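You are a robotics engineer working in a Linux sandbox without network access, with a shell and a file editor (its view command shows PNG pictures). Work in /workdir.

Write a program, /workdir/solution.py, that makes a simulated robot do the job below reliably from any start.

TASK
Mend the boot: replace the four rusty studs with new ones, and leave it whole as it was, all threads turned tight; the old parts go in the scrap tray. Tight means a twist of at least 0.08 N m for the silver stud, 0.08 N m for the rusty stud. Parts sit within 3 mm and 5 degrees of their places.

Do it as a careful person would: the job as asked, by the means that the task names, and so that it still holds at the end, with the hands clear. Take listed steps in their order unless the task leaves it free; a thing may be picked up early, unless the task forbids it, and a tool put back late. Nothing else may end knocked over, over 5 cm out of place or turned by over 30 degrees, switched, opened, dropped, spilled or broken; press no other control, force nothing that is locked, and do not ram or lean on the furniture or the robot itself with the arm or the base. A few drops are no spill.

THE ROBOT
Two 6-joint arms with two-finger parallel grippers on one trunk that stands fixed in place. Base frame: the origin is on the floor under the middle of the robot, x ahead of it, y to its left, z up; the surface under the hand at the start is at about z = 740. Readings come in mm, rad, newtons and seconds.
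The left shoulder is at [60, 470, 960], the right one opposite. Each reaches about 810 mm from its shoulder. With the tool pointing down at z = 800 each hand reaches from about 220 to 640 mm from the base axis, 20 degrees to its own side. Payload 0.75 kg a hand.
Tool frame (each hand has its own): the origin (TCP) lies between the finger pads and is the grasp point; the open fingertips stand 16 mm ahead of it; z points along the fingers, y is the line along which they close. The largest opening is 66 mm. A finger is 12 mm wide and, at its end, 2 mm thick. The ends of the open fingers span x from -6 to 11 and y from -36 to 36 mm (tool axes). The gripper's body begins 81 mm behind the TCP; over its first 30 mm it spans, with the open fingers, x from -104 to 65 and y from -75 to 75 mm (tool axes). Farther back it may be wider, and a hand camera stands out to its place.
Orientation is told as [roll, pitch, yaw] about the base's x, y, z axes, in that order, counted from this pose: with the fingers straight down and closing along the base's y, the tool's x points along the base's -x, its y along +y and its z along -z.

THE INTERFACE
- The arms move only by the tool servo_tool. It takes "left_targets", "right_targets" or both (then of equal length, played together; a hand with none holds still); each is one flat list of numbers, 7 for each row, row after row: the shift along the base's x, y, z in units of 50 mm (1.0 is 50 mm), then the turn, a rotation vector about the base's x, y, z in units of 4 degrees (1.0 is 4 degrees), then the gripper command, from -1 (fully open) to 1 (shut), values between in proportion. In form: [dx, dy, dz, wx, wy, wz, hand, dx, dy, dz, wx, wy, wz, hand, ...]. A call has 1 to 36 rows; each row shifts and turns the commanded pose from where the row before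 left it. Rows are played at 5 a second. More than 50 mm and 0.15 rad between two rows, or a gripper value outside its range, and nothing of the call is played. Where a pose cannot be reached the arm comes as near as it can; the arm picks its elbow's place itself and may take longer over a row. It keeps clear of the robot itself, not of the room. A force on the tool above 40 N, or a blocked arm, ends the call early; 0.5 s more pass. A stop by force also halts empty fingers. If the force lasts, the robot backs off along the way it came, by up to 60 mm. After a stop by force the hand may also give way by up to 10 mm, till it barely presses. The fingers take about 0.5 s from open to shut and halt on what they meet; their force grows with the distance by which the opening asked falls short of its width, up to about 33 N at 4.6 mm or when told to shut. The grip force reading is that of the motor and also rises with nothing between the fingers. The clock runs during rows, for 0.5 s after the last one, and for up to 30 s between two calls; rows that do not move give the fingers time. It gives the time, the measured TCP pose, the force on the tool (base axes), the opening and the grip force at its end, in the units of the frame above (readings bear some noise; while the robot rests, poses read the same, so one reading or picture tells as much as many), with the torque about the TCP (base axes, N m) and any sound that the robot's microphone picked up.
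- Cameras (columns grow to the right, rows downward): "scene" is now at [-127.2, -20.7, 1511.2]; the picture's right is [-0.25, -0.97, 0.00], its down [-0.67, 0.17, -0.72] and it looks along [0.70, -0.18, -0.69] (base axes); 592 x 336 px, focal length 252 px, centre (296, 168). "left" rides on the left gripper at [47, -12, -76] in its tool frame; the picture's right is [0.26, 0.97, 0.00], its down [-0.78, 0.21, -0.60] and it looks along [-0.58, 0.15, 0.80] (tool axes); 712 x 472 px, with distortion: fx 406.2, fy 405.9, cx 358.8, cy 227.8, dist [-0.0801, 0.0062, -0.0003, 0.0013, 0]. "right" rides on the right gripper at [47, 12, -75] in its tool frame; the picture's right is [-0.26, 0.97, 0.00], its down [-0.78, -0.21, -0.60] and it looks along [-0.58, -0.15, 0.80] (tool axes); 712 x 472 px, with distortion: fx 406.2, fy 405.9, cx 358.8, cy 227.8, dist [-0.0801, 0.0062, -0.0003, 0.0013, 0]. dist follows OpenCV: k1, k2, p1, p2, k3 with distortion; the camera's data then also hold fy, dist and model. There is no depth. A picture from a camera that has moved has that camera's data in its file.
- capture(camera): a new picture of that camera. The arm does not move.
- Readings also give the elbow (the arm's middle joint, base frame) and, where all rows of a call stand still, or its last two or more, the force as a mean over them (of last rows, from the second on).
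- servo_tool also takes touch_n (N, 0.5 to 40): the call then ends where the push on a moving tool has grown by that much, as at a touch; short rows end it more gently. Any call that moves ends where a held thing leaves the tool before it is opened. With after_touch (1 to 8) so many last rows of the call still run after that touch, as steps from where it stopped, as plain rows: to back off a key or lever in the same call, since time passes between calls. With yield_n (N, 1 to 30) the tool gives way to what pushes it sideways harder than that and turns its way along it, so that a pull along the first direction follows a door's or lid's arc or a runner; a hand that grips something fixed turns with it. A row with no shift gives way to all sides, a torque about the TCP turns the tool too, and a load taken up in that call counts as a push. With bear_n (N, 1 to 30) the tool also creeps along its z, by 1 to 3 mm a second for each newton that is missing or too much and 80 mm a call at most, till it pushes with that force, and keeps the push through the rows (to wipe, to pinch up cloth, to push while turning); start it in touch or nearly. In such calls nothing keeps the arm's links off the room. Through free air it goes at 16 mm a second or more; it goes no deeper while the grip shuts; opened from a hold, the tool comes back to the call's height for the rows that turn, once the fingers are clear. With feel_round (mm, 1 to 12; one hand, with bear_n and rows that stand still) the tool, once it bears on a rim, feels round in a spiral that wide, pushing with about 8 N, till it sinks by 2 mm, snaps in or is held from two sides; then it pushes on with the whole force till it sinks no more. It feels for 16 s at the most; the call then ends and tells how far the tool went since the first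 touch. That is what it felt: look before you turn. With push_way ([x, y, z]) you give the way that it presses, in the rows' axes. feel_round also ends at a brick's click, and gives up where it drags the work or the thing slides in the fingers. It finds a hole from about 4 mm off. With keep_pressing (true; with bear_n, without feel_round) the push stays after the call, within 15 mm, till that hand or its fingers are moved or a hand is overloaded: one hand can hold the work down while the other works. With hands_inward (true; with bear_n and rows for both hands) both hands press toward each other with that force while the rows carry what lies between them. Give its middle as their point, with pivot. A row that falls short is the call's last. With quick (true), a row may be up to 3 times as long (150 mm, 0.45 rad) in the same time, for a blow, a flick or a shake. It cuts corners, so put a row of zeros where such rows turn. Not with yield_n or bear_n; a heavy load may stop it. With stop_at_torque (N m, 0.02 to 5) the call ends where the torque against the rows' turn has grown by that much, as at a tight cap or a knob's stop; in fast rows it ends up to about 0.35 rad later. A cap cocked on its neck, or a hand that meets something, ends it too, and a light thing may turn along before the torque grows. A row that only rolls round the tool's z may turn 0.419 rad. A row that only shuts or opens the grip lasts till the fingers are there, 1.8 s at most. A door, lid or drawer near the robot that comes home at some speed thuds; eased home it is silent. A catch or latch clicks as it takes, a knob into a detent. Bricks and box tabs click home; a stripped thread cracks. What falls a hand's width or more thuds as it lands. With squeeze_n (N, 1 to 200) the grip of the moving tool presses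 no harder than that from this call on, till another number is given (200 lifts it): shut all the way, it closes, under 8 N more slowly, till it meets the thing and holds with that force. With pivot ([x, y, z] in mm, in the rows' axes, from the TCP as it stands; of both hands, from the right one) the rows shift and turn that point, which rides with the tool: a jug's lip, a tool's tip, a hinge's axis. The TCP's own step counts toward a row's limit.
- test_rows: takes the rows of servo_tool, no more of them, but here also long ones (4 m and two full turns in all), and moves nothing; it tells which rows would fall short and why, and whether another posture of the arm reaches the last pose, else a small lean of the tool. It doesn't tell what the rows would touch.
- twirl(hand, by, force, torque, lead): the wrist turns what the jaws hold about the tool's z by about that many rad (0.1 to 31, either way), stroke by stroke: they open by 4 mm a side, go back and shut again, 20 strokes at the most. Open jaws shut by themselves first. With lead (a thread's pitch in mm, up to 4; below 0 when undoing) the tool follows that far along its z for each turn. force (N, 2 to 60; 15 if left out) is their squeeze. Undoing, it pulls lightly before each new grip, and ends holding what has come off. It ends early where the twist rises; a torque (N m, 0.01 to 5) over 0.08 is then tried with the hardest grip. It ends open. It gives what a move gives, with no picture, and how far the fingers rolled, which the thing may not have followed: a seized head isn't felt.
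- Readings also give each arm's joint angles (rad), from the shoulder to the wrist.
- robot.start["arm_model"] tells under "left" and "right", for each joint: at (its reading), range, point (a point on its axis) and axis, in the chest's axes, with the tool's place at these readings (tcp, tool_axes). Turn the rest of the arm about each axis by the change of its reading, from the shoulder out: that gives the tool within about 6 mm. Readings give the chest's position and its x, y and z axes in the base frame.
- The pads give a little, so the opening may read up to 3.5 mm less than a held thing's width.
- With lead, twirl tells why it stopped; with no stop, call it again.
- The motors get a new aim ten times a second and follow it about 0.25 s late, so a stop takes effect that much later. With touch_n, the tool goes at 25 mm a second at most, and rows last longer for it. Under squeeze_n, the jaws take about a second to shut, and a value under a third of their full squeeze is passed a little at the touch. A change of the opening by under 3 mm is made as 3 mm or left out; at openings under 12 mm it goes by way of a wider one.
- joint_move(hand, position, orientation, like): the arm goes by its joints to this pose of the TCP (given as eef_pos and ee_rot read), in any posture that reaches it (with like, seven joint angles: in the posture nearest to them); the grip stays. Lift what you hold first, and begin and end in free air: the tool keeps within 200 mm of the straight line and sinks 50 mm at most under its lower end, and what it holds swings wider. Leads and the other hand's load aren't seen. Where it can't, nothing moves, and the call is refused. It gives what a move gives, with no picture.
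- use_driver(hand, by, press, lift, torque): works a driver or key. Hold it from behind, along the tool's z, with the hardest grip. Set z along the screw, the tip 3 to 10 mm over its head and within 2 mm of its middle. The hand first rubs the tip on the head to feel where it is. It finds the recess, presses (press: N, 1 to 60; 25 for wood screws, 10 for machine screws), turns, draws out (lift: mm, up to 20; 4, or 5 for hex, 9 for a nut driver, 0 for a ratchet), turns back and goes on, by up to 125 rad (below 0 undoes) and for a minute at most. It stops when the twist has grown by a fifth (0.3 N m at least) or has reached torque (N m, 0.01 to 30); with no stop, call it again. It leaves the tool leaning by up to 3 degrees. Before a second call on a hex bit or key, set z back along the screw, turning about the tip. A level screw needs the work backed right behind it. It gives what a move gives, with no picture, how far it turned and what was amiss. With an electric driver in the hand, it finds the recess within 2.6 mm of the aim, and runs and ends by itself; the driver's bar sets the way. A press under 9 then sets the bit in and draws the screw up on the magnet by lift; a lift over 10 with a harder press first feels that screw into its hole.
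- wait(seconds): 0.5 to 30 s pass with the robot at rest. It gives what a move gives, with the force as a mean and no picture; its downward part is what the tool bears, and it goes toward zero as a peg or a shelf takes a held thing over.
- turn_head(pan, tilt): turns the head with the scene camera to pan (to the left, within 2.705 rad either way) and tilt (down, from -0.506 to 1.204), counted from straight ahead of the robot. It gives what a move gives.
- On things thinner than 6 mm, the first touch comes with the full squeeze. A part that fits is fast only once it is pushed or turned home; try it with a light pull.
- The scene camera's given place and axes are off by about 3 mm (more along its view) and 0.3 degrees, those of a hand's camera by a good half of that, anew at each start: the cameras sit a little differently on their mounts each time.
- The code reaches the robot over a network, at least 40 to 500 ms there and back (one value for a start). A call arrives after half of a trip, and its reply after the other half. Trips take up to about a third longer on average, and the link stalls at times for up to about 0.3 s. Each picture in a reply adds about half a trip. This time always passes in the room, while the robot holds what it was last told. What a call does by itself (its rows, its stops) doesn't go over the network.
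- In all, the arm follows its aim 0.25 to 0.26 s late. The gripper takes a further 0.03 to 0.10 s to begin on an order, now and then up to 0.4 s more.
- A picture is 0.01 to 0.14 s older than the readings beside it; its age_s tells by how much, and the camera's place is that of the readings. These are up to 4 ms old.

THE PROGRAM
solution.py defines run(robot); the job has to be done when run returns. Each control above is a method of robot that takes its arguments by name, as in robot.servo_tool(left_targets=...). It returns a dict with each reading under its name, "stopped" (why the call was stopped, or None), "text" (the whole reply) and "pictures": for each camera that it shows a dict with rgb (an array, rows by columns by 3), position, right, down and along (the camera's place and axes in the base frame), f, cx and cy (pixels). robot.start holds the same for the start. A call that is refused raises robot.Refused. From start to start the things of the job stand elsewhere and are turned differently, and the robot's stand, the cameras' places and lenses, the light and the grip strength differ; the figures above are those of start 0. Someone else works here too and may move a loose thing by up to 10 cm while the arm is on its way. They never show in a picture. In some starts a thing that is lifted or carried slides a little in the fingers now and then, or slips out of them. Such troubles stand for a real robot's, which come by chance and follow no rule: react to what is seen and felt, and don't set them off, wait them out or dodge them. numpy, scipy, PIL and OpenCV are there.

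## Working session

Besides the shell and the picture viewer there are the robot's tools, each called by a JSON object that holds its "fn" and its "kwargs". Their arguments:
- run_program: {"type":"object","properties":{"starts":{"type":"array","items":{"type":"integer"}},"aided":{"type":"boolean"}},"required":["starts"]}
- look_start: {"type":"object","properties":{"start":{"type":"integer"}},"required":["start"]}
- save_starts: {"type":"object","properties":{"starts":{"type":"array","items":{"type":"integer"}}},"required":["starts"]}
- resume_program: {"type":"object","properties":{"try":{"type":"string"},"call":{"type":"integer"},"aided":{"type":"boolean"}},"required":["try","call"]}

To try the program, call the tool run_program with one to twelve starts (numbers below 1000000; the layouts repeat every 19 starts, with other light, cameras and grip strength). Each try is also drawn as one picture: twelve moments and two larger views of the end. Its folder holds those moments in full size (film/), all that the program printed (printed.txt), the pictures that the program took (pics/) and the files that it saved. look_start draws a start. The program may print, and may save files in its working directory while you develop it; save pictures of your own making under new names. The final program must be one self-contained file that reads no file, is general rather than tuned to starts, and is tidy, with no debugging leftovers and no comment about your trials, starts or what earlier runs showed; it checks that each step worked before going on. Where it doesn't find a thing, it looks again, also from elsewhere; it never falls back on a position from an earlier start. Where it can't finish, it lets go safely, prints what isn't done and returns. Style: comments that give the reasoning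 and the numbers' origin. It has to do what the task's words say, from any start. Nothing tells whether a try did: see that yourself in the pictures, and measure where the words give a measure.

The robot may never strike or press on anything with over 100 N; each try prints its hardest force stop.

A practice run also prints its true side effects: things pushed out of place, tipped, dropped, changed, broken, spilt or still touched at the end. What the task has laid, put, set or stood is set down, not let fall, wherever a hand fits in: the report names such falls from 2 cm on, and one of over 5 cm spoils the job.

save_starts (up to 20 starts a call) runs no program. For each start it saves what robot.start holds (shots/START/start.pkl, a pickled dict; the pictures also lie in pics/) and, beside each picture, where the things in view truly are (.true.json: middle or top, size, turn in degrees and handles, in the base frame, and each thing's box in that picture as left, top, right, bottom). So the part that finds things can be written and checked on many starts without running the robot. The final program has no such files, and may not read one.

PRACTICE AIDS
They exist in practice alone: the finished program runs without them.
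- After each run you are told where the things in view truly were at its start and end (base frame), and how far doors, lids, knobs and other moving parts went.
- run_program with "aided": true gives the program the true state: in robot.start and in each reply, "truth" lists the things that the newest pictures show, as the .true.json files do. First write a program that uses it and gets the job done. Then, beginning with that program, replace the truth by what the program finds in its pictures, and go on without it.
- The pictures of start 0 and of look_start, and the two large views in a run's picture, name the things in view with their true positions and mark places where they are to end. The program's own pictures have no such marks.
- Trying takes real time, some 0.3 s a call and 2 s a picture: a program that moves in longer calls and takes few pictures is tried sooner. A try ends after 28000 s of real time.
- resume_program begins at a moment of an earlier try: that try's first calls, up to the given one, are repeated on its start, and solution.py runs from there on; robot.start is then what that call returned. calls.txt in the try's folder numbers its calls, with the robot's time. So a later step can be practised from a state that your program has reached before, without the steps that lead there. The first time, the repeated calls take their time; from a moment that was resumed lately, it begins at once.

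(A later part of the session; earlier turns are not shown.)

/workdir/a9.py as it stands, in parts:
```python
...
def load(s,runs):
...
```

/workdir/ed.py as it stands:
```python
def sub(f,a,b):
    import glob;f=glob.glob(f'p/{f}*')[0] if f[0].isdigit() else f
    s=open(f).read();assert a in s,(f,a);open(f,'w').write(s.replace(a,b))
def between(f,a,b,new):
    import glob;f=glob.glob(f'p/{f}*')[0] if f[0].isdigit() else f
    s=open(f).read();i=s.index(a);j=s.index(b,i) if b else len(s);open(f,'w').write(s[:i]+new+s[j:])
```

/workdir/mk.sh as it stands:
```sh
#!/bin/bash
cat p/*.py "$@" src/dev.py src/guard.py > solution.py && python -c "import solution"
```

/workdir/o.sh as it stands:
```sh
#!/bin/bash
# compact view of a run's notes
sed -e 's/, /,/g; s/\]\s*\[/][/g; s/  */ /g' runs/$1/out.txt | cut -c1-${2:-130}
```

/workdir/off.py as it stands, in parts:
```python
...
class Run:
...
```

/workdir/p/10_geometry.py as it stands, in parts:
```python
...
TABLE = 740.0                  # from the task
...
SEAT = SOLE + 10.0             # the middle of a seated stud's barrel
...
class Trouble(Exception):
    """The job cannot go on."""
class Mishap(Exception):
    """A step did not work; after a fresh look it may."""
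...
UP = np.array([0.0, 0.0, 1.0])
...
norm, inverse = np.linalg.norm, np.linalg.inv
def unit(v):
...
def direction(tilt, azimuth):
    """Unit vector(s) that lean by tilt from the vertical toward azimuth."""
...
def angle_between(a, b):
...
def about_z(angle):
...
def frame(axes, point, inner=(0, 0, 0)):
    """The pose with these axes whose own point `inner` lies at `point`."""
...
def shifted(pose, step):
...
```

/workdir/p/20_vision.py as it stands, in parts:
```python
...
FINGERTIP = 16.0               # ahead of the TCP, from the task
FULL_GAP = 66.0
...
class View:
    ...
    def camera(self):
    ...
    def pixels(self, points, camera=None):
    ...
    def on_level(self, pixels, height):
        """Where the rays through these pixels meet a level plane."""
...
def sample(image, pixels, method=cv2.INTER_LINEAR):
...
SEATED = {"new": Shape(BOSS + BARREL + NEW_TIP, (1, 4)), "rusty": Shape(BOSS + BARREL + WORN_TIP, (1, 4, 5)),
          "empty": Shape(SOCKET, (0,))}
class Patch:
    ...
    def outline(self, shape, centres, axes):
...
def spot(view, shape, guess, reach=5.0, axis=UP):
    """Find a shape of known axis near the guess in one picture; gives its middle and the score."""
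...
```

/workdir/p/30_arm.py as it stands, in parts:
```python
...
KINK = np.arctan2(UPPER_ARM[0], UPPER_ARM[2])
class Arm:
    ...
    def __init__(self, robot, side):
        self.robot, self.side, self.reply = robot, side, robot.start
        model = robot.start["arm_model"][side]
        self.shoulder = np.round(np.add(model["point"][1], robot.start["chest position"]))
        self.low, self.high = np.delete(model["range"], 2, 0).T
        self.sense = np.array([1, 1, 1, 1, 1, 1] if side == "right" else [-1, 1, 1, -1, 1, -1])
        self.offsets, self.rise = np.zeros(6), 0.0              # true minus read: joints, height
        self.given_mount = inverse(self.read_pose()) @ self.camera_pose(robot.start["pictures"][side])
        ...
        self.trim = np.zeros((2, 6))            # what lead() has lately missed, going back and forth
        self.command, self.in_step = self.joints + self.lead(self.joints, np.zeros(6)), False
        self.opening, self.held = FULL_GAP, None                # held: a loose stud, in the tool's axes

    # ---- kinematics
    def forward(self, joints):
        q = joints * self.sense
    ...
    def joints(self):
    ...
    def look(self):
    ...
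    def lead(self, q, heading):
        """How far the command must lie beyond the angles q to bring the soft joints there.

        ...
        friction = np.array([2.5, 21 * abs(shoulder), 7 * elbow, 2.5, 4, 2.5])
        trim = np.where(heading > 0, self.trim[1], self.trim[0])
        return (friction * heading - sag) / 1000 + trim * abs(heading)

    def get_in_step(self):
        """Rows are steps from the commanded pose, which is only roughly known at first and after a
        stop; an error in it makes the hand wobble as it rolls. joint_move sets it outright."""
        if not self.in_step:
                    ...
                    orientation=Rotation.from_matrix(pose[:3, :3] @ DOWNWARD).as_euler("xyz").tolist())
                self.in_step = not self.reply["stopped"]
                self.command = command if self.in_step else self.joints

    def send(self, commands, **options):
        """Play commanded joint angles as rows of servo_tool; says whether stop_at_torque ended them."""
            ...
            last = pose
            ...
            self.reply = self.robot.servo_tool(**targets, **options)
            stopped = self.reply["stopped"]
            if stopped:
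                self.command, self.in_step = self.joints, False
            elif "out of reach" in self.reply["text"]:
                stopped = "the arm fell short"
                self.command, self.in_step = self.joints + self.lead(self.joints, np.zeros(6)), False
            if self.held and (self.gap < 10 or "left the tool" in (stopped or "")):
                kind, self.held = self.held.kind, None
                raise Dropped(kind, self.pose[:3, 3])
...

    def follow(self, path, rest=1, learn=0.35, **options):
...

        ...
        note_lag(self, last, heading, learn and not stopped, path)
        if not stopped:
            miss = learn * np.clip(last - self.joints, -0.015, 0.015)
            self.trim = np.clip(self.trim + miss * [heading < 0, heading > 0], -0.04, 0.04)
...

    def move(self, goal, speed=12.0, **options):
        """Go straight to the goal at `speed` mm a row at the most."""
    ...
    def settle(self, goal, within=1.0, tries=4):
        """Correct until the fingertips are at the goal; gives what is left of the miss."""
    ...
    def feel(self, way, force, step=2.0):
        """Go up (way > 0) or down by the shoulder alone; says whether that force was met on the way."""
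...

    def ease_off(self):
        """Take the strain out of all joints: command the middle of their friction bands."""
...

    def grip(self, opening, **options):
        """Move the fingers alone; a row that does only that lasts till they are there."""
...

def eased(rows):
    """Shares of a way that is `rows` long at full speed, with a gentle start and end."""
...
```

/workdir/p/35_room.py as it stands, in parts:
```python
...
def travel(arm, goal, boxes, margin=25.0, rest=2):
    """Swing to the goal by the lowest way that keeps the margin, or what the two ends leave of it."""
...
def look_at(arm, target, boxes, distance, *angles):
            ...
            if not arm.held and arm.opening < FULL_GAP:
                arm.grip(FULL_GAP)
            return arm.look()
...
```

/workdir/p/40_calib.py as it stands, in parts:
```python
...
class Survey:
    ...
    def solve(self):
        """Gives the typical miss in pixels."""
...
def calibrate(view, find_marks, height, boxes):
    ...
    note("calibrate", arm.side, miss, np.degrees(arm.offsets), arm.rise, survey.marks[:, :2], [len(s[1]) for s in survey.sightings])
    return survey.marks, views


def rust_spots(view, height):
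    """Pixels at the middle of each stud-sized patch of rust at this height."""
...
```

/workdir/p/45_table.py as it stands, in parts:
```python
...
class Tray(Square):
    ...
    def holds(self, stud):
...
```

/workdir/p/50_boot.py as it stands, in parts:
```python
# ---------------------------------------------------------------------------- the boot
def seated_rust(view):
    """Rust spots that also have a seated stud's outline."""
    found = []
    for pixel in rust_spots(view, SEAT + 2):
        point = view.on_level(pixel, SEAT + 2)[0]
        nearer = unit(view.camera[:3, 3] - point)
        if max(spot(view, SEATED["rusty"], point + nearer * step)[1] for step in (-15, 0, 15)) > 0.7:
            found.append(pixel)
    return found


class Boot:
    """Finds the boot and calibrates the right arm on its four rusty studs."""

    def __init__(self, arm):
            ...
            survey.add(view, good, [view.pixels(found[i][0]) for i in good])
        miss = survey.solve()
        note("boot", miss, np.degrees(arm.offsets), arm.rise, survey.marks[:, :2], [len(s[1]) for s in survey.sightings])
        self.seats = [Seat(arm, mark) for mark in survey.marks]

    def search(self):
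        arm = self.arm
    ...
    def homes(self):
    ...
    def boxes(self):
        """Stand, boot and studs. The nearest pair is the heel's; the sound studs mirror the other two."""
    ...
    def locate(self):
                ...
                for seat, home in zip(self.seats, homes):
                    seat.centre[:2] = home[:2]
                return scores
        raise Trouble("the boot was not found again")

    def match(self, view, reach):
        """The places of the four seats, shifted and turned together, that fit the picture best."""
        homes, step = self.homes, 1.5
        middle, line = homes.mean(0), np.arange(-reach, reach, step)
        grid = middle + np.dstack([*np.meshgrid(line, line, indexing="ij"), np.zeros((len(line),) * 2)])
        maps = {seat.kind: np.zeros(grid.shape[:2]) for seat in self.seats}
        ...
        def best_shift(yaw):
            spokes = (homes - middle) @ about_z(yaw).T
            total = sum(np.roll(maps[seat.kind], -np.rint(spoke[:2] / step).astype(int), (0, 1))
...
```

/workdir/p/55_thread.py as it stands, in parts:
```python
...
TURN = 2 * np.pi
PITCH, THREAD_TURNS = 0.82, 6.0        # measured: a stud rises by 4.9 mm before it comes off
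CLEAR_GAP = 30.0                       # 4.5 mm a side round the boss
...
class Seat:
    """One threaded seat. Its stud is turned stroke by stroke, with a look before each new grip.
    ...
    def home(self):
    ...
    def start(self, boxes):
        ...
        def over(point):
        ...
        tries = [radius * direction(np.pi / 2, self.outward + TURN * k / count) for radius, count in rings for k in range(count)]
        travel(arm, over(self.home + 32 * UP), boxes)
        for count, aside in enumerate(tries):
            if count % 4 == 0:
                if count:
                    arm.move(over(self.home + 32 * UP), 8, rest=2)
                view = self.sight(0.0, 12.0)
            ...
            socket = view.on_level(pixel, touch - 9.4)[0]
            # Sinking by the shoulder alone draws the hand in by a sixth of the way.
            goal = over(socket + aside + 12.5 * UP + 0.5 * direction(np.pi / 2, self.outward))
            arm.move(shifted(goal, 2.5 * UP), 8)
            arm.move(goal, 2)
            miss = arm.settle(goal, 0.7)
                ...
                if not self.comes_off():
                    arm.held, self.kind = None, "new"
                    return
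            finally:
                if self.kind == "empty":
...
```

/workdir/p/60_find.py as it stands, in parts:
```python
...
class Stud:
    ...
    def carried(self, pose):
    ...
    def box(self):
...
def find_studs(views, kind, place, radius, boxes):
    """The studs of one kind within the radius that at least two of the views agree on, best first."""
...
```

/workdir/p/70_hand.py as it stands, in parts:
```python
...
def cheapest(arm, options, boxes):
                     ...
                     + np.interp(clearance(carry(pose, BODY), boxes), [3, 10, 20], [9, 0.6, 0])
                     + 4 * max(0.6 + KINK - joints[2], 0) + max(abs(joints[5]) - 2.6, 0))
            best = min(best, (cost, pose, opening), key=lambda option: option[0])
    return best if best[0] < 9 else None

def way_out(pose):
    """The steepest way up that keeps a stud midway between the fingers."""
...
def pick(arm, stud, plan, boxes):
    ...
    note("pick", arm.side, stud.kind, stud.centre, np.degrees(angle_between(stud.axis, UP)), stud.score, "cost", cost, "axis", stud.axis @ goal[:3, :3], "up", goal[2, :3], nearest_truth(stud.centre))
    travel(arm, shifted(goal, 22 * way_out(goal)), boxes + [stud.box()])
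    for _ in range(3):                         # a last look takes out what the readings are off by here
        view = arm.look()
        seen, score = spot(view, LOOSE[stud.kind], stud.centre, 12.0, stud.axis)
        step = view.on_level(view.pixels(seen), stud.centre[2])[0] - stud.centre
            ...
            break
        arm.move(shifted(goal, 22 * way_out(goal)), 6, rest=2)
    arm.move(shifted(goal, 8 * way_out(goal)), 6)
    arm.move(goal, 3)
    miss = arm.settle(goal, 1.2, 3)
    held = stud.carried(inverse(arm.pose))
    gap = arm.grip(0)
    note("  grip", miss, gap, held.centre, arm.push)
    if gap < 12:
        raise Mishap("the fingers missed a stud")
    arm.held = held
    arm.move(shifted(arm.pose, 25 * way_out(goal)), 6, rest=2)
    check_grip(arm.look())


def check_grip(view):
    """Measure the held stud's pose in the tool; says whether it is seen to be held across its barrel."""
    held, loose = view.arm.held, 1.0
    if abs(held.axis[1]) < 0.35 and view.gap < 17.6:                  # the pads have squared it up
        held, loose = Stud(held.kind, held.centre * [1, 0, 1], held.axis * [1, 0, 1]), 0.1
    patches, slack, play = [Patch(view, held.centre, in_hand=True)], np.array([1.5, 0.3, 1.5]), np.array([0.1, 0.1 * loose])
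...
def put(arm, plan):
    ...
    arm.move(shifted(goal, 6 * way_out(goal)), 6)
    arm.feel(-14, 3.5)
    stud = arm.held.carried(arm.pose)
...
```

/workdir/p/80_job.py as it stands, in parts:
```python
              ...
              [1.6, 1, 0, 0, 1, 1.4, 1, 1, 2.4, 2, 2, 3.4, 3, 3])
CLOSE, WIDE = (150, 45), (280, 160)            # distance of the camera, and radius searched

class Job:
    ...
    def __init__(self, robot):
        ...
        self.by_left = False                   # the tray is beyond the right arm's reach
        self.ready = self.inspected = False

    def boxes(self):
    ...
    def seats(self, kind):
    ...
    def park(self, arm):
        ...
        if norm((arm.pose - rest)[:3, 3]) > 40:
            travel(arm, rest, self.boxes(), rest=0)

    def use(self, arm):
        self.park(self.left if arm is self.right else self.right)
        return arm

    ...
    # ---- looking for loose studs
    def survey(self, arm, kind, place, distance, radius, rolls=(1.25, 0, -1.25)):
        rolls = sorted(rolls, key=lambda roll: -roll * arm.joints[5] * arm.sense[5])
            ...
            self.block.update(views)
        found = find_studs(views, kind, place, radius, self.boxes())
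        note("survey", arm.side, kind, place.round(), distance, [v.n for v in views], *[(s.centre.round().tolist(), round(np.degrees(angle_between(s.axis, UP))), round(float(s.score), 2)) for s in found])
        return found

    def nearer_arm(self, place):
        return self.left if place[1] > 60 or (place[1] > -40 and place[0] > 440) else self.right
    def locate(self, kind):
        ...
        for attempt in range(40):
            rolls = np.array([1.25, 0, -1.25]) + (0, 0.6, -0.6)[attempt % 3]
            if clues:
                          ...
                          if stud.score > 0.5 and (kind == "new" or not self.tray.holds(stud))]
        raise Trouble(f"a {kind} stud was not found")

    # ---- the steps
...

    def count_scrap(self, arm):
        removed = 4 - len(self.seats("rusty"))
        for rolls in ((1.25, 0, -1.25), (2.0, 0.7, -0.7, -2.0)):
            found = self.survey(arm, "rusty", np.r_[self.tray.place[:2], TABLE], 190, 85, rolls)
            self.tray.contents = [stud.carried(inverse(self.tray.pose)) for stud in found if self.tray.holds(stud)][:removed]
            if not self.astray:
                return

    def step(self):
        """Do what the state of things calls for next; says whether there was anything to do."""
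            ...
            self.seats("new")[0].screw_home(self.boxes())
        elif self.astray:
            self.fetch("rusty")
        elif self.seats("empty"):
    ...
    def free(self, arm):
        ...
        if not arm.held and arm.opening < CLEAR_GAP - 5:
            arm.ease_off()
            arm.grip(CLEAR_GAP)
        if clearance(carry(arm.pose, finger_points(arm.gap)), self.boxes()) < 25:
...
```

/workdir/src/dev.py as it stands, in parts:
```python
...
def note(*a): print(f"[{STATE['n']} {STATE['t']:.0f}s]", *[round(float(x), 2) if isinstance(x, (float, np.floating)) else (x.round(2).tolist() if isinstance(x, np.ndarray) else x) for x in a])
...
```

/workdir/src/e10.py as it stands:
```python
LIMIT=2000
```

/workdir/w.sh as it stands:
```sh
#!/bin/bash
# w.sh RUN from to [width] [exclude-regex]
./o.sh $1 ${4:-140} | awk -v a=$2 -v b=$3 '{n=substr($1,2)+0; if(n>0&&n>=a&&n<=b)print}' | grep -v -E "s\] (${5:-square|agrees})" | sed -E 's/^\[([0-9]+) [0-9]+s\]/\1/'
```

```bash
cd /workdir && cat fl.py; ./o.sh 017_start8 | grep -n STOP | head -8
```

```text
import pickle,numpy as np,sys
np.set_printoptions(precision=1,suppress=True,linewidth=170)
L=pickle.load(open(f'runs/{sys.argv[1]}/log.pkl','rb'));side=sys.argv[4] if len(sys.argv)>4 else 'right'
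for e in L:
    if int(sys.argv[2])<=e['n']<=int(sys.argv[3]) and e['call']!='capture':
        r=e['r'];print(e['n'],list(e['kw'].values())[0],r[side+'_eef_pos'],'F',r[side+'_wrist_force'],r[side+'_wrist_torque'],r[side+'_finger_gap'],(e['want']-e['q'])*1000 if 'q' in e else '')
99:[218 390s] STOP servo_tool stopped in row 20 (right hand): the torque grew by the amount asked; the commanded pose is now the meas
105:[230 404s] STOP servo_tool stopped in row 4 (right hand): the torque grew by the amount asked; the commanded pose is now the measu
214:[443 776s] STOP servo_tool stopped in row 20 (right hand): the torque grew by the amount asked; the commanded pose is now the meas
220:[455 790s] STOP servo_tool stopped in row 4 (right hand): the torque grew by the amount asked; the commanded pose is now the measu
345:[681 1190s] STOP servo_tool stopped in row 20 (right hand): the torque grew by the amount asked; the commanded pose is now the mea
351:[692 1203s] STOP servo_tool stopped in row 5 (right hand): the torque grew by the amount asked; the commanded pose is now the meas
446:[874 1528s] STOP servo_tool stopped in row 20 (right hand): the torque grew by the amount asked; the commanded pose is now the mea
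452:[886 1543s] STOP servo_tool stopped in row 4 (right hand): the torque grew by the amount asked; the commanded pose is now the meas
```

```bash
cd /workdir && python fl.py 017_start8 215 240; python fl.py 017_start8 215 240 left | cut -c1-60 | awk 'NR%3==1'; python - <<'E'
import pickle
L=pickle.load(open('runs/017_start8/log.pkl','rb'))
for e in L:
    if e['n']==218: print(e['r']['stopped'])
E
```

```text
216 2 [565.9, -253.8, 885.7] F [-8.6, -3.6, -0.2] [0.03, -0.08, -0.01] 29.6 [ 0.3  0.6  2.6 -2.9 -0.   4.2]
217 1 [565.3, -253.7, 885.6] F [-8.0, -3.5, 0.2] [0.04, 0.04, -0.05] 16.7 
218 33 [569.7, -256.9, 885.9] F [-7.2, -2.6, -5.2] [0.08, -0.21, -0.1] 16.7 [  0.5  -0.6   0.9 -14.6  10.5 996.4]
219 1 [569.6, -256.8, 885.8] F [4.4, 3.4, -9.0] [-0.09, 0.07, -0.11] 16.7 
220 1 [570.0, -256.6, 888.5] F [2.2, 1.4, -2.2] [-0.04, 0.16, 0.0] 29.6 
221 8 [575.0, -255.4, 933.7] F [3.0, 0.2, -3.3] [0.04, -0.12, 0.02] 29.6 [-0.2 13.1 25.7  4.8 -3.1  5.7]
222 right [573.0, -256.2, 928.0] F [9.7, 4.2, 0.4] [-0.1, 0.09, -0.02] 29.6 
223 7 [566.8, -256.5, 914.7] F [1.5, 1.0, 2.2] [-0.11, 0.09, 0.0] 29.6 [  0.    8.  -14.8   3.2   8.8   4.3]
225 5 [567.5, -254.5, 895.5] F [3.6, 0.8, 2.5] [-0.03, 0.11, -0.02] 29.6 [  0.5   0.1 -10.4  -5.5  14.    2.7]
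226 5 [568.5, -253.9, 885.7] F [1.9, 0.4, 2.7] [0.0, 0.15, -0.03] 29.6 [-0.2  2.4 -4.1 -5.1 11.3  3.8]
228 2 [567.3, -255.5, 883.9] F [-2.7, -2.3, 1.2] [-0.01, 0.08, -0.01] 29.6 [ 0.   1.7 -6.  -0.3  4.   3.3]
229 1 [567.1, -255.5, 883.9] F [-9.7, -4.0, 0.4] [0.05, -0.17, 0.02] 16.7 
230 15 [567.2, -255.9, 884.0] F [-6.5, -3.0, -5.6] [0.07, -0.1, -0.12] 16.7 [ -0.7  -3.4   6.5  -8.7  -9.7 852.2]
231 1 [567.2, -255.9, 883.9] F [1.4, 0.7, -4.3] [-0.04, -0.17, -0.12] 16.7 
232 1 [568.2, -255.5, 887.3] F [6.8, 3.3, -1.3] [-0.06, 0.08, -0.02] 29.6 
233 8 [571.7, -254.6, 930.4] F [0.4, 0.7, -2.6] [0.08, -0.13, 0.01] 29.6 [ 0.1 13.3 18.8  2.2 -3.7  2.7]
234 right [570.7, -255.7, 929.2] F [8.2, 3.1, 1.5] [0.0, 0.14, -0.01] 29.6 
235 8 [470.1, -144.3, 907.1] F [7.3, 6.7, -0.6] [-0.15, 0.1, 0.01] 29.6 [ 6.  -1.1 -5.9 -1.7  7.   5.9]
236 1 [470.1, -144.3, 907.1] F [5.9, 5.0, -0.6] [0.0, -0.06, 0.03] 65.7 
238 8 [429.6, -283.9, 1040.0] F [0.0, 0.0, -3.3] [-0.01, -0.14, 0.04] 65.7 [  4.4  -2.5 -18.3  -3.2   9.3  -2.9]
240 14 [561.4, -307.3, 913.3] F [-7.4, -3.9, -0.2] [0.04, 0.13, 0.01] 29.6 [ 1.4 -3.1 -0.4  1.8 -2.5  1.5]
216 2 [354.7, 480.2, 1018.6] F [4.6, -0.2, -0.3] [-0.03, -0.
219 1 [354.8, 480.2, 1018.6] F [-0.3, 0.2, 1.0] [-0.03, 0.17
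222 right [354.8, 480.2, 1018.6] F [1.1, 0.0, 0.7] [0.02, 0.
226 5 [354.8, 480.2, 1018.6] F [0.4, -0.3, 0.4] [-0.04, 0.13
230 15 [354.8, 480.3, 1018.6] F [1.2, 0.5, 1.3] [-0.01, 0.21
233 8 [354.8, 480.2, 1018.6] F [0.0, 0.2, 1.3] [0.01, 0.13, 
236 1 [354.8, 480.2, 1018.6] F [0.5, -0.3, 0.7] [0.02, 0.16,
stopped in row 20 (right hand): the torque grew by the amount asked; the commanded pose is now the measured one
```

```bash
cd /workdir && rm -rf p_old3 && cp -r p p_old3 && python - <<'E'
from ed import *
# --- arm
sub('30','''        trim = np.where(heading > 0, self.trim[1], self.trim[0])
        return (friction * heading - sag) / 1000 + trim * abs(heading)
''','''        return (friction * heading - sag) / 1000 + (self.trim * [1 - heading, 1 + heading]).mean(0)

    def lose_step(self):
        """At first and after any stop, the motors' aim is only known to be one that holds the arm still."""
        self.command, self.in_step = self.joints + self.lead(self.joints, np.zeros(6)), False
''')
sub('30','''        self.command, self.in_step = self.joints + self.lead(self.joints, np.zeros(6)), False
        self.opening, self.held = FULL_GAP, None                # held: a loose stud, in the tool's axes
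''','''        self.opening, self.held = FULL_GAP, None                # held: a loose stud, in the tool's axes
        self.shunned = []                                       # poses at which a pick has failed
        self.lose_step()
''')
sub('30','''        """Rows are steps from the commanded pose, which is only roughly known at first and after a
        stop; an error in it makes the hand wobble as it rolls. joint_move sets it outright."""''',
'''        """Rows are steps from the commanded pose, and an error in it makes the hand wobble as it
        rolls. joint_move sets it outright."""''')
sub('30','''                self.in_step = not self.reply["stopped"]
                self.command = command if self.in_step else self.joints
''','''                self.command, self.in_step = command, True
                if self.reply["stopped"]:
                    self.lose_step()
''')
sub('30','''            stopped = self.reply["stopped"]
            if stopped:
                self.command, self.in_step = self.joints, False
            elif "out of reach" in self.reply["text"]:
                stopped = "the arm fell short"
                self.command, self.in_step = self.joints + self.lead(self.joints, np.zeros(6)), False
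            if self.held and (self.gap < 10 or "left the tool" in (stopped or "")):
''','''            stopped = self.reply["stopped"] or ("the arm fell short" if "out of reach" in self.reply["text"] else "")
            if stopped:
                self.lose_step()
            if self.held and (self.gap < 10 or "left the tool" in stopped):
''')
sub('30','''        if not stopped:
            miss = learn''','''        if self.in_step:
            miss = learn''')
between('30','    def ease_off(self)','def eased','''    def open(self, opening):
        """Move the fingers alone; a row that does only that lasts till they are there."""
        self.opening = opening
        self.send([self.command])

    def shut(self, squeeze=200):
        self.opening = 0
        self.send([self.command], squeeze_n=squeeze)
        return self.gap


''')
sub('35','arm.grip(FULL_GAP)','arm.open(FULL_GAP)')
# --- thread
sub('55','gap = arm.grip(0)','gap = arm.shut()')
sub('55','''                arm.ease_off()
''','')
sub('55','arm.grip(CLEAR_GAP)','arm.open(CLEAR_GAP)')
sub('55','''        travel(arm, over(self.home + 32 * UP), boxes)
''','''        lookout = frame(over(self.home)[:3, :3], self.home, arm.held.centre + [9, 0, 34])   # the socket shows beside the stud
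        arm.shut()
        travel(arm, lookout, boxes)
''')
sub('55','arm.move(over(self.home + 32 * UP), 8, rest=2)','''arm.move(shifted(arm.pose, 15 * UP), 8, rest=0, learn=0)
                    arm.move(lookout, 8, rest=2)''')
sub('55','''            # Sinking by the shoulder alone draws the hand in by a sixth of the way.
            goal = over(socket + aside + 12.5 * UP + 0.5 * direction(np.pi / 2, self.outward))
            arm.move(shifted(goal, 2.5 * UP), 8)
''','''            goal = over(socket + aside + 13.5 * UP)
            if count % 4 == 0:
                arm.move(shifted(goal, 12 * UP), 8)
            arm.move(shifted(goal, 2.5 * UP), 8)
''')
sub('55','''                    arm.held, self.kind = None, "new"
''','''                    arm.held, self.kind = None, "new"
                    self.centre[2] = (self.centre[2] + SEAT + PITCH * self.undone) / 2
''')
# --- hand
sub('70','''                     + 4 * max(0.6 + KINK - joints[2], 0) + max(abs(joints[5]) - 2.6, 0))
''','''                     + 4 * max(0.6 + KINK - joints[2], 0) + max(abs(joints[5]) - 2.6, 0)
                     + 0.6 * sum(norm((pose - other)[:3] / [1, 1, 1, 50]) < 0.6 for other in arm.shunned))
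''')
sub('70','''    travel(arm, shifted(goal, 22 * way_out(goal)), boxes + [stud.box()])
    for _ in range(3):                         # a last look takes out what the readings are off by here
        view = arm.look()
''','''    travel(arm, shifted(goal, 42 * way_out(goal)), boxes + [stud.box()], rest=1)
    for _ in range(3):                         # a last look takes out what the readings are off by here
        arm.move(shifted(goal, 22 * way_out(goal)), 8, rest=2)
        view = arm.look()
''')
between('70','''        arm.move(shifted(goal, 22 * way_out(goal)), 6, rest=2)
    arm.move(shifted(goal, 8''','def check_grip','''    arm.move(shifted(goal, 8 * way_out(goal)), 6)
    trim = arm.trim
    arm.move(goal, 3)
    miss = arm.settle(goal, 1.2, 3)
    held = stud.carried(inverse(arm.pose))
    # A stud that is pinched hard, or by the fingers' very end, can shoot away.
    if miss > 4 or held.centre[2] > FINGERTIP + 0.5 or arm.shut(15) < 12:
        note("  no grip", miss, arm.gap, held.centre, arm.push)
        arm.trim = trim
        arm.shunned.append(goal)
        raise Mishap("the fingers did not get round a stud")
    note("  grip", miss, arm.gap, held.centre, arm.push)
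    arm.held = held
    arm.move(shifted(arm.pose, 25 * way_out(goal)), 6, rest=2)
    check_grip(arm.look())


''')
sub('70','view.gap < 17.6:                  #','view.gap < 18.0:                  #')
between('70','    arm.feel(-14, 3.5)',None,'''    arm.feel(-14, 4.2)
    note("put", arm.side, "cost", cost, arm.held.carried(arm.pose).centre, np.degrees(angle_between(arm.held.carried(arm.pose).axis, UP)), (arm.pose - goal)[:3, 3], "up", goal[2, :3])
    arm.held = None
    gap = arm.shut(2)                          # pads that spring back at once can flick the stud away
    arm.open(gap + 3.5)
    arm.open(opening)
    arm.move(shifted(arm.pose, 30 * way_out(goal)), 6, rest=0, learn=0)


''')
# --- job
sub('80','''            arm.ease_off()
            arm.grip(CLEAR_GAP)''','''            arm.open(CLEAR_GAP)''')
sub('80','''            travel(arm, rest, self.boxes(), rest=0)
''','''            travel(arm, rest, self.boxes(), rest=0)
        arm.in_step = False                    # a stop of the other arm changes this one's aim too
''')
E
grep -n "grip(\|ease_off" p/*.py | grep -v check_grip; ls runs/017_start15/pics | head -30; cat off.py crop.py
```

```text
000_left.json
000_left.png
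000_right.json
000_right.png
000_scene.json
000_scene.png
003_right.json
003_right.png
007_right.json
007_right.png
010_right.json
010_right.png
012_right.json
012_right.png
015_right.json
015_right.png
017_right.json
017_right.png
020_right.json
020_right.png
022_right.json
022_right.png
025_right.json
025_right.png
029_left.json
029_left.png
031_left.json
031_left.png
034_left.json
034_left.png
"offline helpers: load parts, rebuild Views from saved pictures"
import glob,pickle,json,os,time,sys
for _f in sorted(glob.glob('p/*.py')): exec(compile(open(_f).read(),_f,'exec'))
from mont import mont
from tr import truth
np.set_printoptions(precision=2,suppress=True,linewidth=170)
class Fake:
    def __init__(s,start): s.start=pickle.load(open(f'shots/{start}/start.pkl','rb'))
def load_view(arm,f,gap=66):
    pic=json.load(open(f[:-4]+'.json'));pic['rgb']=cv2.imread(f)[...,::-1].copy()
    for k,v in arm.robot.start['pictures'][arm.side].items(): pic.setdefault(k,v)
    v=View(arm,pic,arm.backward(arm.camera_pose(pic)@inverse(arm.given_mount)),gap);v.file=f;return v
def drawp(view,shape,p,a=UP,gam=.6,sc=1.5):
    P=Patch(view,p);im=(255*(P.rgb/255.)**gam).astype(np.uint8);im[P.free==0]//=2;im=cv2.resize(im,None,fx=sc,fy=sc)
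    for u in P.outline(shape,p[None],a[None])[0][0]: cv2.circle(im,tuple(np.rint((u+.5)*sc-.5).astype(int)),0,(0,255,0))
    return im[::-1,::-1,::-1].copy()
class Run:
    def __init__(s,run):
        s.run=run;s.start=int(run.split('start')[1].split('_')[0]);s.log=pickle.load(open(f'runs/{run}/log.pkl','rb'))
        F=sorted([f for f in glob.glob(f'runs/{run}/pics/*.png') if '/000_' not in f],key=lambda f:int(f.split('/')[-1].split('_')[0]))
        C=[e for e in s.log if e['call']=='capture'];s.cap={e['n']:(e,f) for e,f in zip(C,F)}
        if len(C)!=len(F): print('pics',len(F),'captures',len(C))
        s.fake=Fake(0)
    def view(s,n,arm=None):
        e,f=s.cap[n];A=arm or Arm(s.fake,e['kw']['camera'])
        if arm is None: A.offsets,A.rise,A.mount,_,A.given_mount=e['cal']
        v=load_view(A,f,e['cal'][3]);v.truth=e['r'].get('truth');v.n=n;return v
"crop.py [full] run n n ... : close-ups between the fingers"
exec(open('off.py').read())
ims=[];lab=[];full=False
for n in sys.argv[1:]:
    if n=='full': full=True;continue
    if '_' in n: R=Run(n);continue
    n=min(R.cap,key=lambda k:abs(k-int(n)));im=cv2.imread(R.cap[n][1]);im=im if full else im[70:300,230:490]
    ims.append((255*(im/255.)**.6).astype(np.uint8)[::-1,::-1]);lab.append(n)
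mont(ims,cols=3 if full else 4,scale=.66 if full else 1.3,labels=lab)
```

```bash
cd /workdir && ./o.sh 017_start15 200 | head -5; cat > f1.py <<'E'
exec(open('off.py').read())
for run in sorted(glob.glob('runs/017_*')):
    R=Run(run[5:]);out=[]
    for n in sorted(R.cap)[:3]:
        v=R.view(n)
        for px in seated_rust(v):
            p=v.on_level(px,SEAT+2)[0]
            ring=p-12*UP+17*direction(np.pi/2,np.arange(24)*TURN/24)
            c=sample(v.smooth,v.pixels(ring)[None])[0];own=sample(v.smooth,v.pixels(p+4*direction(np.pi/2,np.arange(8)))[None])[0]
            out.append(round(float(np.percentile(c[:,0],30)/np.median(own[:,0])),2))
    print(run,out, [l.strip()[:70] for l in open(run+'/out.txt') if '] boot' in l])
E
python f1.py
```

```text
[20 32s] calibrate right 6.08 [0.0,-0.88,2.23,8.86,-11.46,-1.66] 36.86 [[503.55,-665.73],[499.46,-714.32],[496.4,-759.38],[540.19,-710.13]][4,2,3,4,3,2,3,4]
[20 32s] boot nan [0.0,-0.0,0.0,0.0,-0.0,0.0] -0.0 [[503.55,-665.73],[499.46,-714.32],[496.4,-759.38],[540.19,-710.13]][]
[23 40s] square 50.0 [554.61,209.59,0.04] 0.96 0.86
[37 63s] calibrate left 0.15 [0.0,-0.05,-0.3,4.64,0.52,4.71] -0.46 [[507.17,219.85],[514.1,166.37],[560.64,226.76],[567.43,173.38]][4,4,4,4,4,3,3,4]
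[37 63s] square 50.0 [537.79,196.96,0.13] 0.95 1.0
runs/017_start0 [0.5, 0.53, 0.55, 0.53, 0.5, 0.44, 0.45, 0.46, 0.49, 0.62, 0.51, 0.51] ['[20 32s] boot 0.16 [0.0, -0.2, 0.33, 0.38, 0.97, 3.38] -0.11 [[497.76,']
runs/017_start12 [0.5, 0.49, 0.55, 0.55, 0.5, 0.43, 0.55, 0.54, 0.49, 0.58, 0.41, 0.5] ['[20 26s] boot 0.22 [0.0, -0.41, 0.44, -2.07, 2.22, 2.43] -2.93 [[408.3']
runs/017_start13 [0.5, 0.46, 0.53, 0.5, 0.46, 0.46, 0.51, 0.47, 0.44, 0.5, 0.51] ['[22 28s] boot 0.13 [0.0, -0.19, -0.22, 4.75, -1.34, -0.7] -1.67 [[379.']
runs/017_start15 [1.83, 3.11, 1.29, 2.41, 1.82, 2.2, 1.72, 1.63, 3.2, 4.34] ['[20 32s] boot nan [0.0, -0.0, 0.0, 0.0, -0.0, 0.0] -0.0 [[503.55, -665']
runs/017_start16 [3.49, 2.1, 3.3, 2.94] ['[26 37s] boot 0.22 [0.0, -0.05, 0.06, 2.71, 0.28, -1.72] 0.09 [[523.11']
runs/017_start17 [0.49, 0.55, 0.55, 0.54, 0.49, 0.47, 0.45, 0.5, 0.41, 0.42, 0.53] ['[20 26s] boot 0.14 [0.0, -0.04, -0.43, -2.96, -0.48, -1.4] -3.31 [[515']
runs/017_start3 [0.5, 0.53, 0.55, 0.53, 0.53, 0.48, 0.51, 0.56, 0.02, 0.4, 0.52, 0.49] ['[20 26s] boot 0.23 [0.0, -0.52, 0.28, 4.67, 2.74, -2.61] -0.3 [[392.55']
runs/017_start4 [0.5, 0.51, 0.55, 0.53, 0.5, 0.45, 0.44, 0.49, 0.37, 0.54, 0.48, 0.44] ['[20 27s] boot 0.31 [0.0, 0.01, -0.23, -2.7, -0.24, -2.35] -2.84 [[461.']
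runs/017_start5 [0.45, 0.53, 0.49, 0.51, 0.6, 0.55, 0.47, 0.57, 0.46, 0.57] ['[20 27s] boot 0.19 [0.0, -0.02, -0.35, -1.36, -0.89, 4.35] -2.64 [[405']
runs/017_start6 [0.52, 0.56, 0.52, 0.54, 0.5, 0.42, 0.54, 0.47, 0.46, 0.49, 0.42, 0.42] ['[20 28s] boot 0.15 [0.0, -0.04, -0.51, 4.19, 0.11, 0.01] -2.09 [[421.5']
runs/017_start7 [0.54, 0.54, 0.61, 0.53, 0.3, 0.54, 0.51, 0.5, 0.52, 0.62] ['[20 28s] boot 0.3 [0.0, -0.01, -0.0, -5.2, 1.39, -0.73] -2.28 [[497.79']
runs/017_start8 [0.51, 0.56, 0.53, 0.55, 0.47, 0.43, 0.51, 0.5, 0.45, 0.4, 0.45] ['[20 28s] boot 0.15 [0.0, 0.0, 0.24, 4.99, -1.28, 1.51] 2.33 [[404.79, ']
```

```bash
cd /workdir && grep -h "calibrate" runs/017_*/out.txt | awk '{print $4,$5}' | tr '\n' ';'; python - <<'E'
from ed import *
sub('40','''    return survey.marks, views
''','''    if miss > 1.5 or abs(arm.rise) > 15:       # a sound fit is good to a fraction of a pixel
        arm.offsets, arm.rise = np.zeros(6), 0.0
        raise Mishap(f"the pictures of the {arm.side} hand do not agree")
    return survey.marks, views
''')
between('50','def seated_rust','class Boot','''def seated_rust(view):
    """Rust spots that have the darker sole round them, and a seated stud's outline."""
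    found, circle = [], direction(np.pi / 2, np.arange(25))
    for pixel in rust_spots(view, SEAT + 2):
        point = view.on_level(pixel, SEAT + 2)[0]
        nearer = unit(view.camera[:3, 3] - point)
        own, round_it = sample(view.smooth[..., 0], view.pixels(point + np.array([4 * circle, 17 * circle - 12 * UP])))
        if (np.percentile(round_it, 30) < 0.9 * np.median(own)
                and max(spot(view, SEATED["rusty"], point + nearer * step)[1] for step in (-15, 0, 15)) > 0.7):
            found.append(pixel)
    return found


''')
sub('50','''        miss = survey.solve()
        note("boot", miss,''','''        if len(survey.sightings) < 4:
            raise Mishap("the boot's studs did not show in enough pictures")
        survey.solve()
        note("boot", survey.solve(),''')
sub('50','''        self.seats = [Seat(arm, mark) for mark in survey.marks]
''','''        self.seats = [Seat(arm, mark) for mark in survey.marks]
        self.pattern = survey.marks - survey.marks.mean(0)
''')
sub('50','''                    seat.centre[:2] = home[:2]
                return scores''','''                    seat.centre[:2] = home[:2]
                self.pattern = homes - homes.mean(0)
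                return scores''')
sub('50','''        homes, step = self.homes, 1.5
        middle, line = homes.mean(0), np.arange(-reach, reach, step)
''','''        middle, step = self.homes.mean(0), 1.5
        line = np.arange(-reach, reach, step)
''')
sub('50','spokes = (homes - middle) @ about_z(yaw).T','spokes = self.pattern @ about_z(yaw).T')
# job
sub('80','''        self.ready = self.inspected = False
''','''        self.untraced = 0                      # rusty studs that have been searched for in vain
        self.ready = self.inspected = False
''')
sub('80','''        found = find_studs(views, kind, place, radius, self.boxes())
''','''        found = find_studs(views, kind, place, radius, self.boxes())
        scrap = [stud.carried(inverse(self.tray.pose)) for stud in found if kind == "rusty" and self.tray.holds(stud)]
        if len(scrap) >= len(self.tray.contents):
            self.tray.contents = scrap[:4 - len(self.seats("rusty"))]
''')
between('80','    def count_scrap','    def step','''    def count_scrap(self, arm):
        """A stud can hide behind the tray's near wall, so the other arm looks too if one is missing."""
        self.tray.contents = []
        for looker, rolls in ((arm, ROLLS), (arm, (2.0, 0.7, -0.7, -2.0)), (self.other(arm), ROLLS)):
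            if self.astray > self.untraced or rolls is ROLLS and looker is arm:
                self.survey(self.use(looker), "rusty", np.r_[self.tray.place[:2], TABLE], 190, 85, rolls)

''')
sub('80','''    def use(self, arm):
        self.park(self.left if arm is self.right else self.right)
''','''    def other(self, arm):
        return self.left if arm is self.right else self.right

    def use(self, arm):
        self.park(self.other(arm))
''')
sub('80','''CLOSE, WIDE =''','''ROLLS = np.array([1.25, 0, -1.25])             # rolling the hand carries its camera round a place
CLOSE, WIDE =''')
sub('80','radius, rolls=(1.25, 0, -1.25)):','radius, rolls):')
sub('80','rolls = np.array([1.25, 0, -1.25]) + (0','rolls = ROLLS + (0')
between('80','    def count_scrap','    def step','''    def count_scrap(self, arm):
        """A stud can hide behind the tray's near wall, so the other arm looks too if one is missing."""
        self.tray.contents = []
        for looker, rolls in ((arm, ROLLS), (arm, (2.0, 0.7, -0.7, -2.0)), (self.other(arm), ROLLS)):
            if self.astray:
                self.survey(self.use(looker), "rusty", np.r_[self.tray.place[:2], TABLE], 190, 85, rolls)
        self.untraced = min(self.untraced, self.astray)

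''')
sub('80','''        raise Trouble(f"a {kind} stud was not found")
''','''        if kind == "new":
            raise Trouble("a new stud was not found")
        self.untraced = self.astray            # the rest of the job can still be done
        raise Mishap("a rusty stud was not found")
''')
sub('80','''            rolls = ROLLS + (0, 0.6, -0.6)[attempt % 3]
''','''            rolls = ROLLS + (0, 0.6, -0.6)[attempt % 3]
            if kind == "rusty" and not self.astray:
                clues.clear()
                raise Mishap("the missing rusty stud lies in the tray after all")
''')
sub('80','        elif self.astray:\n','        elif self.astray > self.untraced:\n')
E
echo "LIMIT=4500" > src/e10.py; ./mk.sh src/e10.py
```

```text
right 0.16;left 0.18;right 0.36;left 0.26;right 0.19;left 0.27;right 6.08;left 0.15;right 0.32;left 0.2;right 0.22;left 0.26;right 0.23;left 0.18;right 0.34;left 0.12;right 0.31;left 0.29;right 0.22;left 0.16;right 0.29;left 0.22;right 0.2;left 0.19;
```

```bash
cd /workdir && echo "LIMIT=560" > src/e13.py; ./mk.sh src/e13.py
```

```text
(no output)
```

{"fn": "run_program", "kwargs": {"starts": [8], "aided": true}}

```text
start 8: the program ran to its end; ended at 559 s after 337 calls; force stops 0; side effects: none; picture: runs/023_start8/film.png
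truly, at the start (base frame, mm): football boot middle [474.0, -282.0, 803.0], turned 180.0 degrees; silver stud middle [659.0, 64.0, 749.0], turned 116.0 degrees; silver stud middle [662.0, 165.0, 749.0], turned -95.0 degrees; silver stud middle [457.0, -254.0, 871.0], turned 180.0 degrees; silver stud middle [571.0, 29.0, 750.0], turned 133.0 degrees; silver stud middle [409.0, 112.0, 749.0], turned -139.0 degrees; silver stud middle [408.0, -310.0, 871.0], turned 180.0 degrees; rusty stud middle [564.0, -259.0, 871.0], turned 180.0 degrees; rusty stud middle [563.0, -305.0, 871.0], turned 180.0 degrees; rusty stud middle [456.0, -310.0, 871.0], turned 180.0 degrees; rusty stud middle [408.0, -252.0, 871.0], turned 180.0 degrees; scrap top [571.0, -71.0, 744.0], turned 114.0 degrees; green stud block middle [535.0, 110.0, 749.0], turned -90.0 degrees; scrap tray middle [571.0, -71.0, 755.0], turned 114.0 degrees
truly, at the end (base frame, mm): football boot middle [474.0, -280.0, 803.0], turned -180.0 degrees; silver stud middle [563.0, -257.0, 871.0], turned 90.0 degrees; silver stud middle [408.0, -309.0, 871.0], turned -180.0 degrees; rusty stud middle [563.0, -303.0, 872.0], turned 135.0 degrees; rusty stud middle [456.0, -308.0, 871.0], turned -180.0 degrees; rusty stud middle [407.0, -251.0, 871.0], turned -180.0 degrees; scrap top [572.0, -70.0, 744.0], turned 114.0 degrees; scrap tray middle [572.0, -70.0, 755.0], turned 114.0 degrees; green stud block middle [535.0, 110.0, 749.0], turned -90.0 degrees
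^^^^^^^^^^^
KeyboardInterrupt: watchdog

real s 560 cpu 32
```

```bash
cd /workdir && ./w.sh 023_start8 0 400 150 "square|agrees|turn|take|sight|feel"
```

```text
20 calibrate right 0.16 [0.0,-0.24,0.18,4.96,-1.17,1.65] 1.03 [[404.89,-238.4],[454.61,-294.25],[561.66,-287.07],[560.66,-240.94]][4,4,3,3,4,3,3
20 boot 0.19 [0.0,-0.06,0.31,4.94,-1.24,1.63] 2.15 [[404.47,-238.71],[454.14,-294.47],[561.02,-287.22],[560.02,-241.27]][4,4,3,3,4,3,3,4]
38 calibrate left 0.18 [0.0,-0.18,-0.15,2.79,1.67,0.64] -0.46 [[503.2,128.44],[502.43,74.51],[557.32,127.86],[556.61,73.81]][4,4,4,4,4,4,2,3]
44 locate [1.32,1.23,1.2,1.24][[0.0,-0.0],[0.0,-0.0],[0.0,0.0],[0.0,0.0]]
44 approach rusty [560.02,-241.27,871.0] 549.86 0.89 [-160.43,160.43]
104 put right cost 0.45 [559.73,-61.55,754.28] 22.87 [1.45,1.38,0.64] up [-0.41,0.0,-0.91]
115 survey right rusty [562.0,-53.0,740.0] 190 [111,113,115] ([544.0,-66.0,753.0],121,0.79)
123 survey left new [531.0,101.0,740.0] 280 [119,121,123] ([653.0,155.0,749.0],91,0.79) ([649.0,54.0,748.0],91,0.78) ([398.0,106.0,749.0],41,0.
129 survey left new [653.0,155.0,740.0] 150 [125,127,129] ([653.0,154.0,750.0],90,0.92)
129 pick left new [653.24,154.38,749.8] 90.29 0.92 cost 1.68 axis [0.79,-0.0,-0.61] up [-0.61,0.0,-0.79] ('s',[662,165,749],-95,90)
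132 aim [0.28,-0.0,0.0] 0.82 True
137 no grip 4.24 27.0 [6.54,1.65,14.6] -1.13
137 MISHAP the fingers did not get round a stud
145 survey left new [649.0,54.0,740.0] 150 [141,143,145] ([649.0,53.0,749.0],88,0.88)
145 pick left new [648.77,53.26,749.23] 88.09 0.88 cost 7.49 axis [0.25,-0.92,-0.29] up [-0.7,0.0,-0.71] ('s',[659,64,749],116,90)
148 aim [0.12,-0.6,0.0] 0.86 True
154 grip 2.29 20.5 [5.8,0.63,13.7] 1.19
156 in hand [5.8,0.63,13.7][0.25,-0.92,-0.29] -> [3.4,1.01,12.45][0.23,-0.94,-0.25] 0.99 20.5 tilt 89.52 ('s',[660,65,774],116,90)
164 put left cost 1.16 [317.36,2.43,748.56] 81.06 [-2.54,2.33,-1.01] up [-0.35,0.0,-0.94]
176 survey right new [320.0,0.0,740.0] 150 [172,174,176] ([317.0,20.0,748.0],89,0.83)
176 pick right new [316.53,20.16,748.14] 88.61 0.83 cost 2.15 axis [-1.0,0.0,-0.02] up [0.0,0.0,-1.0] ('s',[327,8,749],86,90)
179 aim [-0.48,0.35,0.0] 1.06 True
183 grip 0.66 17.1 [3.76,0.11,13.08] -1.58
185 in hand [3.76,0.0,13.08][-1.0,0.0,-0.02] -> [3.42,-0.29,12.96][-1.0,0.0,-0.02] 1.15 17.1 tilt 89.06 ('s',[326,8,775],86,90)
194 put right cost 0.37 [319.16,-0.66,748.48] 40.5 [-0.75,-0.64,-0.57] up [-0.74,0.0,-0.67]
205 survey right new [320.0,0.0,740.0] 150 [201,203,205] ([320.0,-0.0,748.0],39,1.01)
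205 pick right new [320.19,-0.42,748.31] 39.4 1.01 cost -0.0 axis [0.03,0.0,-1.0] up [-0.61,0.0,-0.79] ('s',[330,-13,749],-13,39)
208 aim [-0.88,0.04,0.0] 1.27 True
213 grip 1.15 17.1 [2.43,-0.44,12.14] 3.52
215 in hand [2.43,-0.0,12.14][0.03,0.0,-1.0] -> [2.43,-0.21,12.41][-0.01,0.01,-1.0] 0.88 16.7 tilt 37.57 ('s',[331,-13,774],-13,39)
218 in hand [2.43,-0.0,12.41][-0.01,0.0,-1.0] -> [2.43,-0.35,12.35][0.0,0.02,-1.0] 1.0 16.7 tilt 0.71 ('s',[567,-249,911],89,1)
232 peck 0 0.12 [-0.74,2.27,9.26] 5.26 ('s',[562,-255,877],90,1)
251 peck 1 2.47 [-0.22,-1.0,7.95] 3.81 ('s',[563,-258,876],90,0)
307 STOP servo_tool stopped in row 20 (right hand): the torque grew by the amount asked; the commanded pose is now the measured one
309 approach new [559.51,-238.42,870.86] 550.58 0.89 [-160.43,160.43]
318 STOP servo_tool stopped in row 4 (right hand): the torque grew by the amount asked; the commanded pose is now the measured one
326 locate [1.31,1.24,1.18,1.17][[-1.0,0.0],[0.0,1.0],[0.0,3.0],[-0.0,1.0]]
326 approach rusty [561.35,-283.86,871.0] 534.79 0.89 [-160.43,160.43]
```

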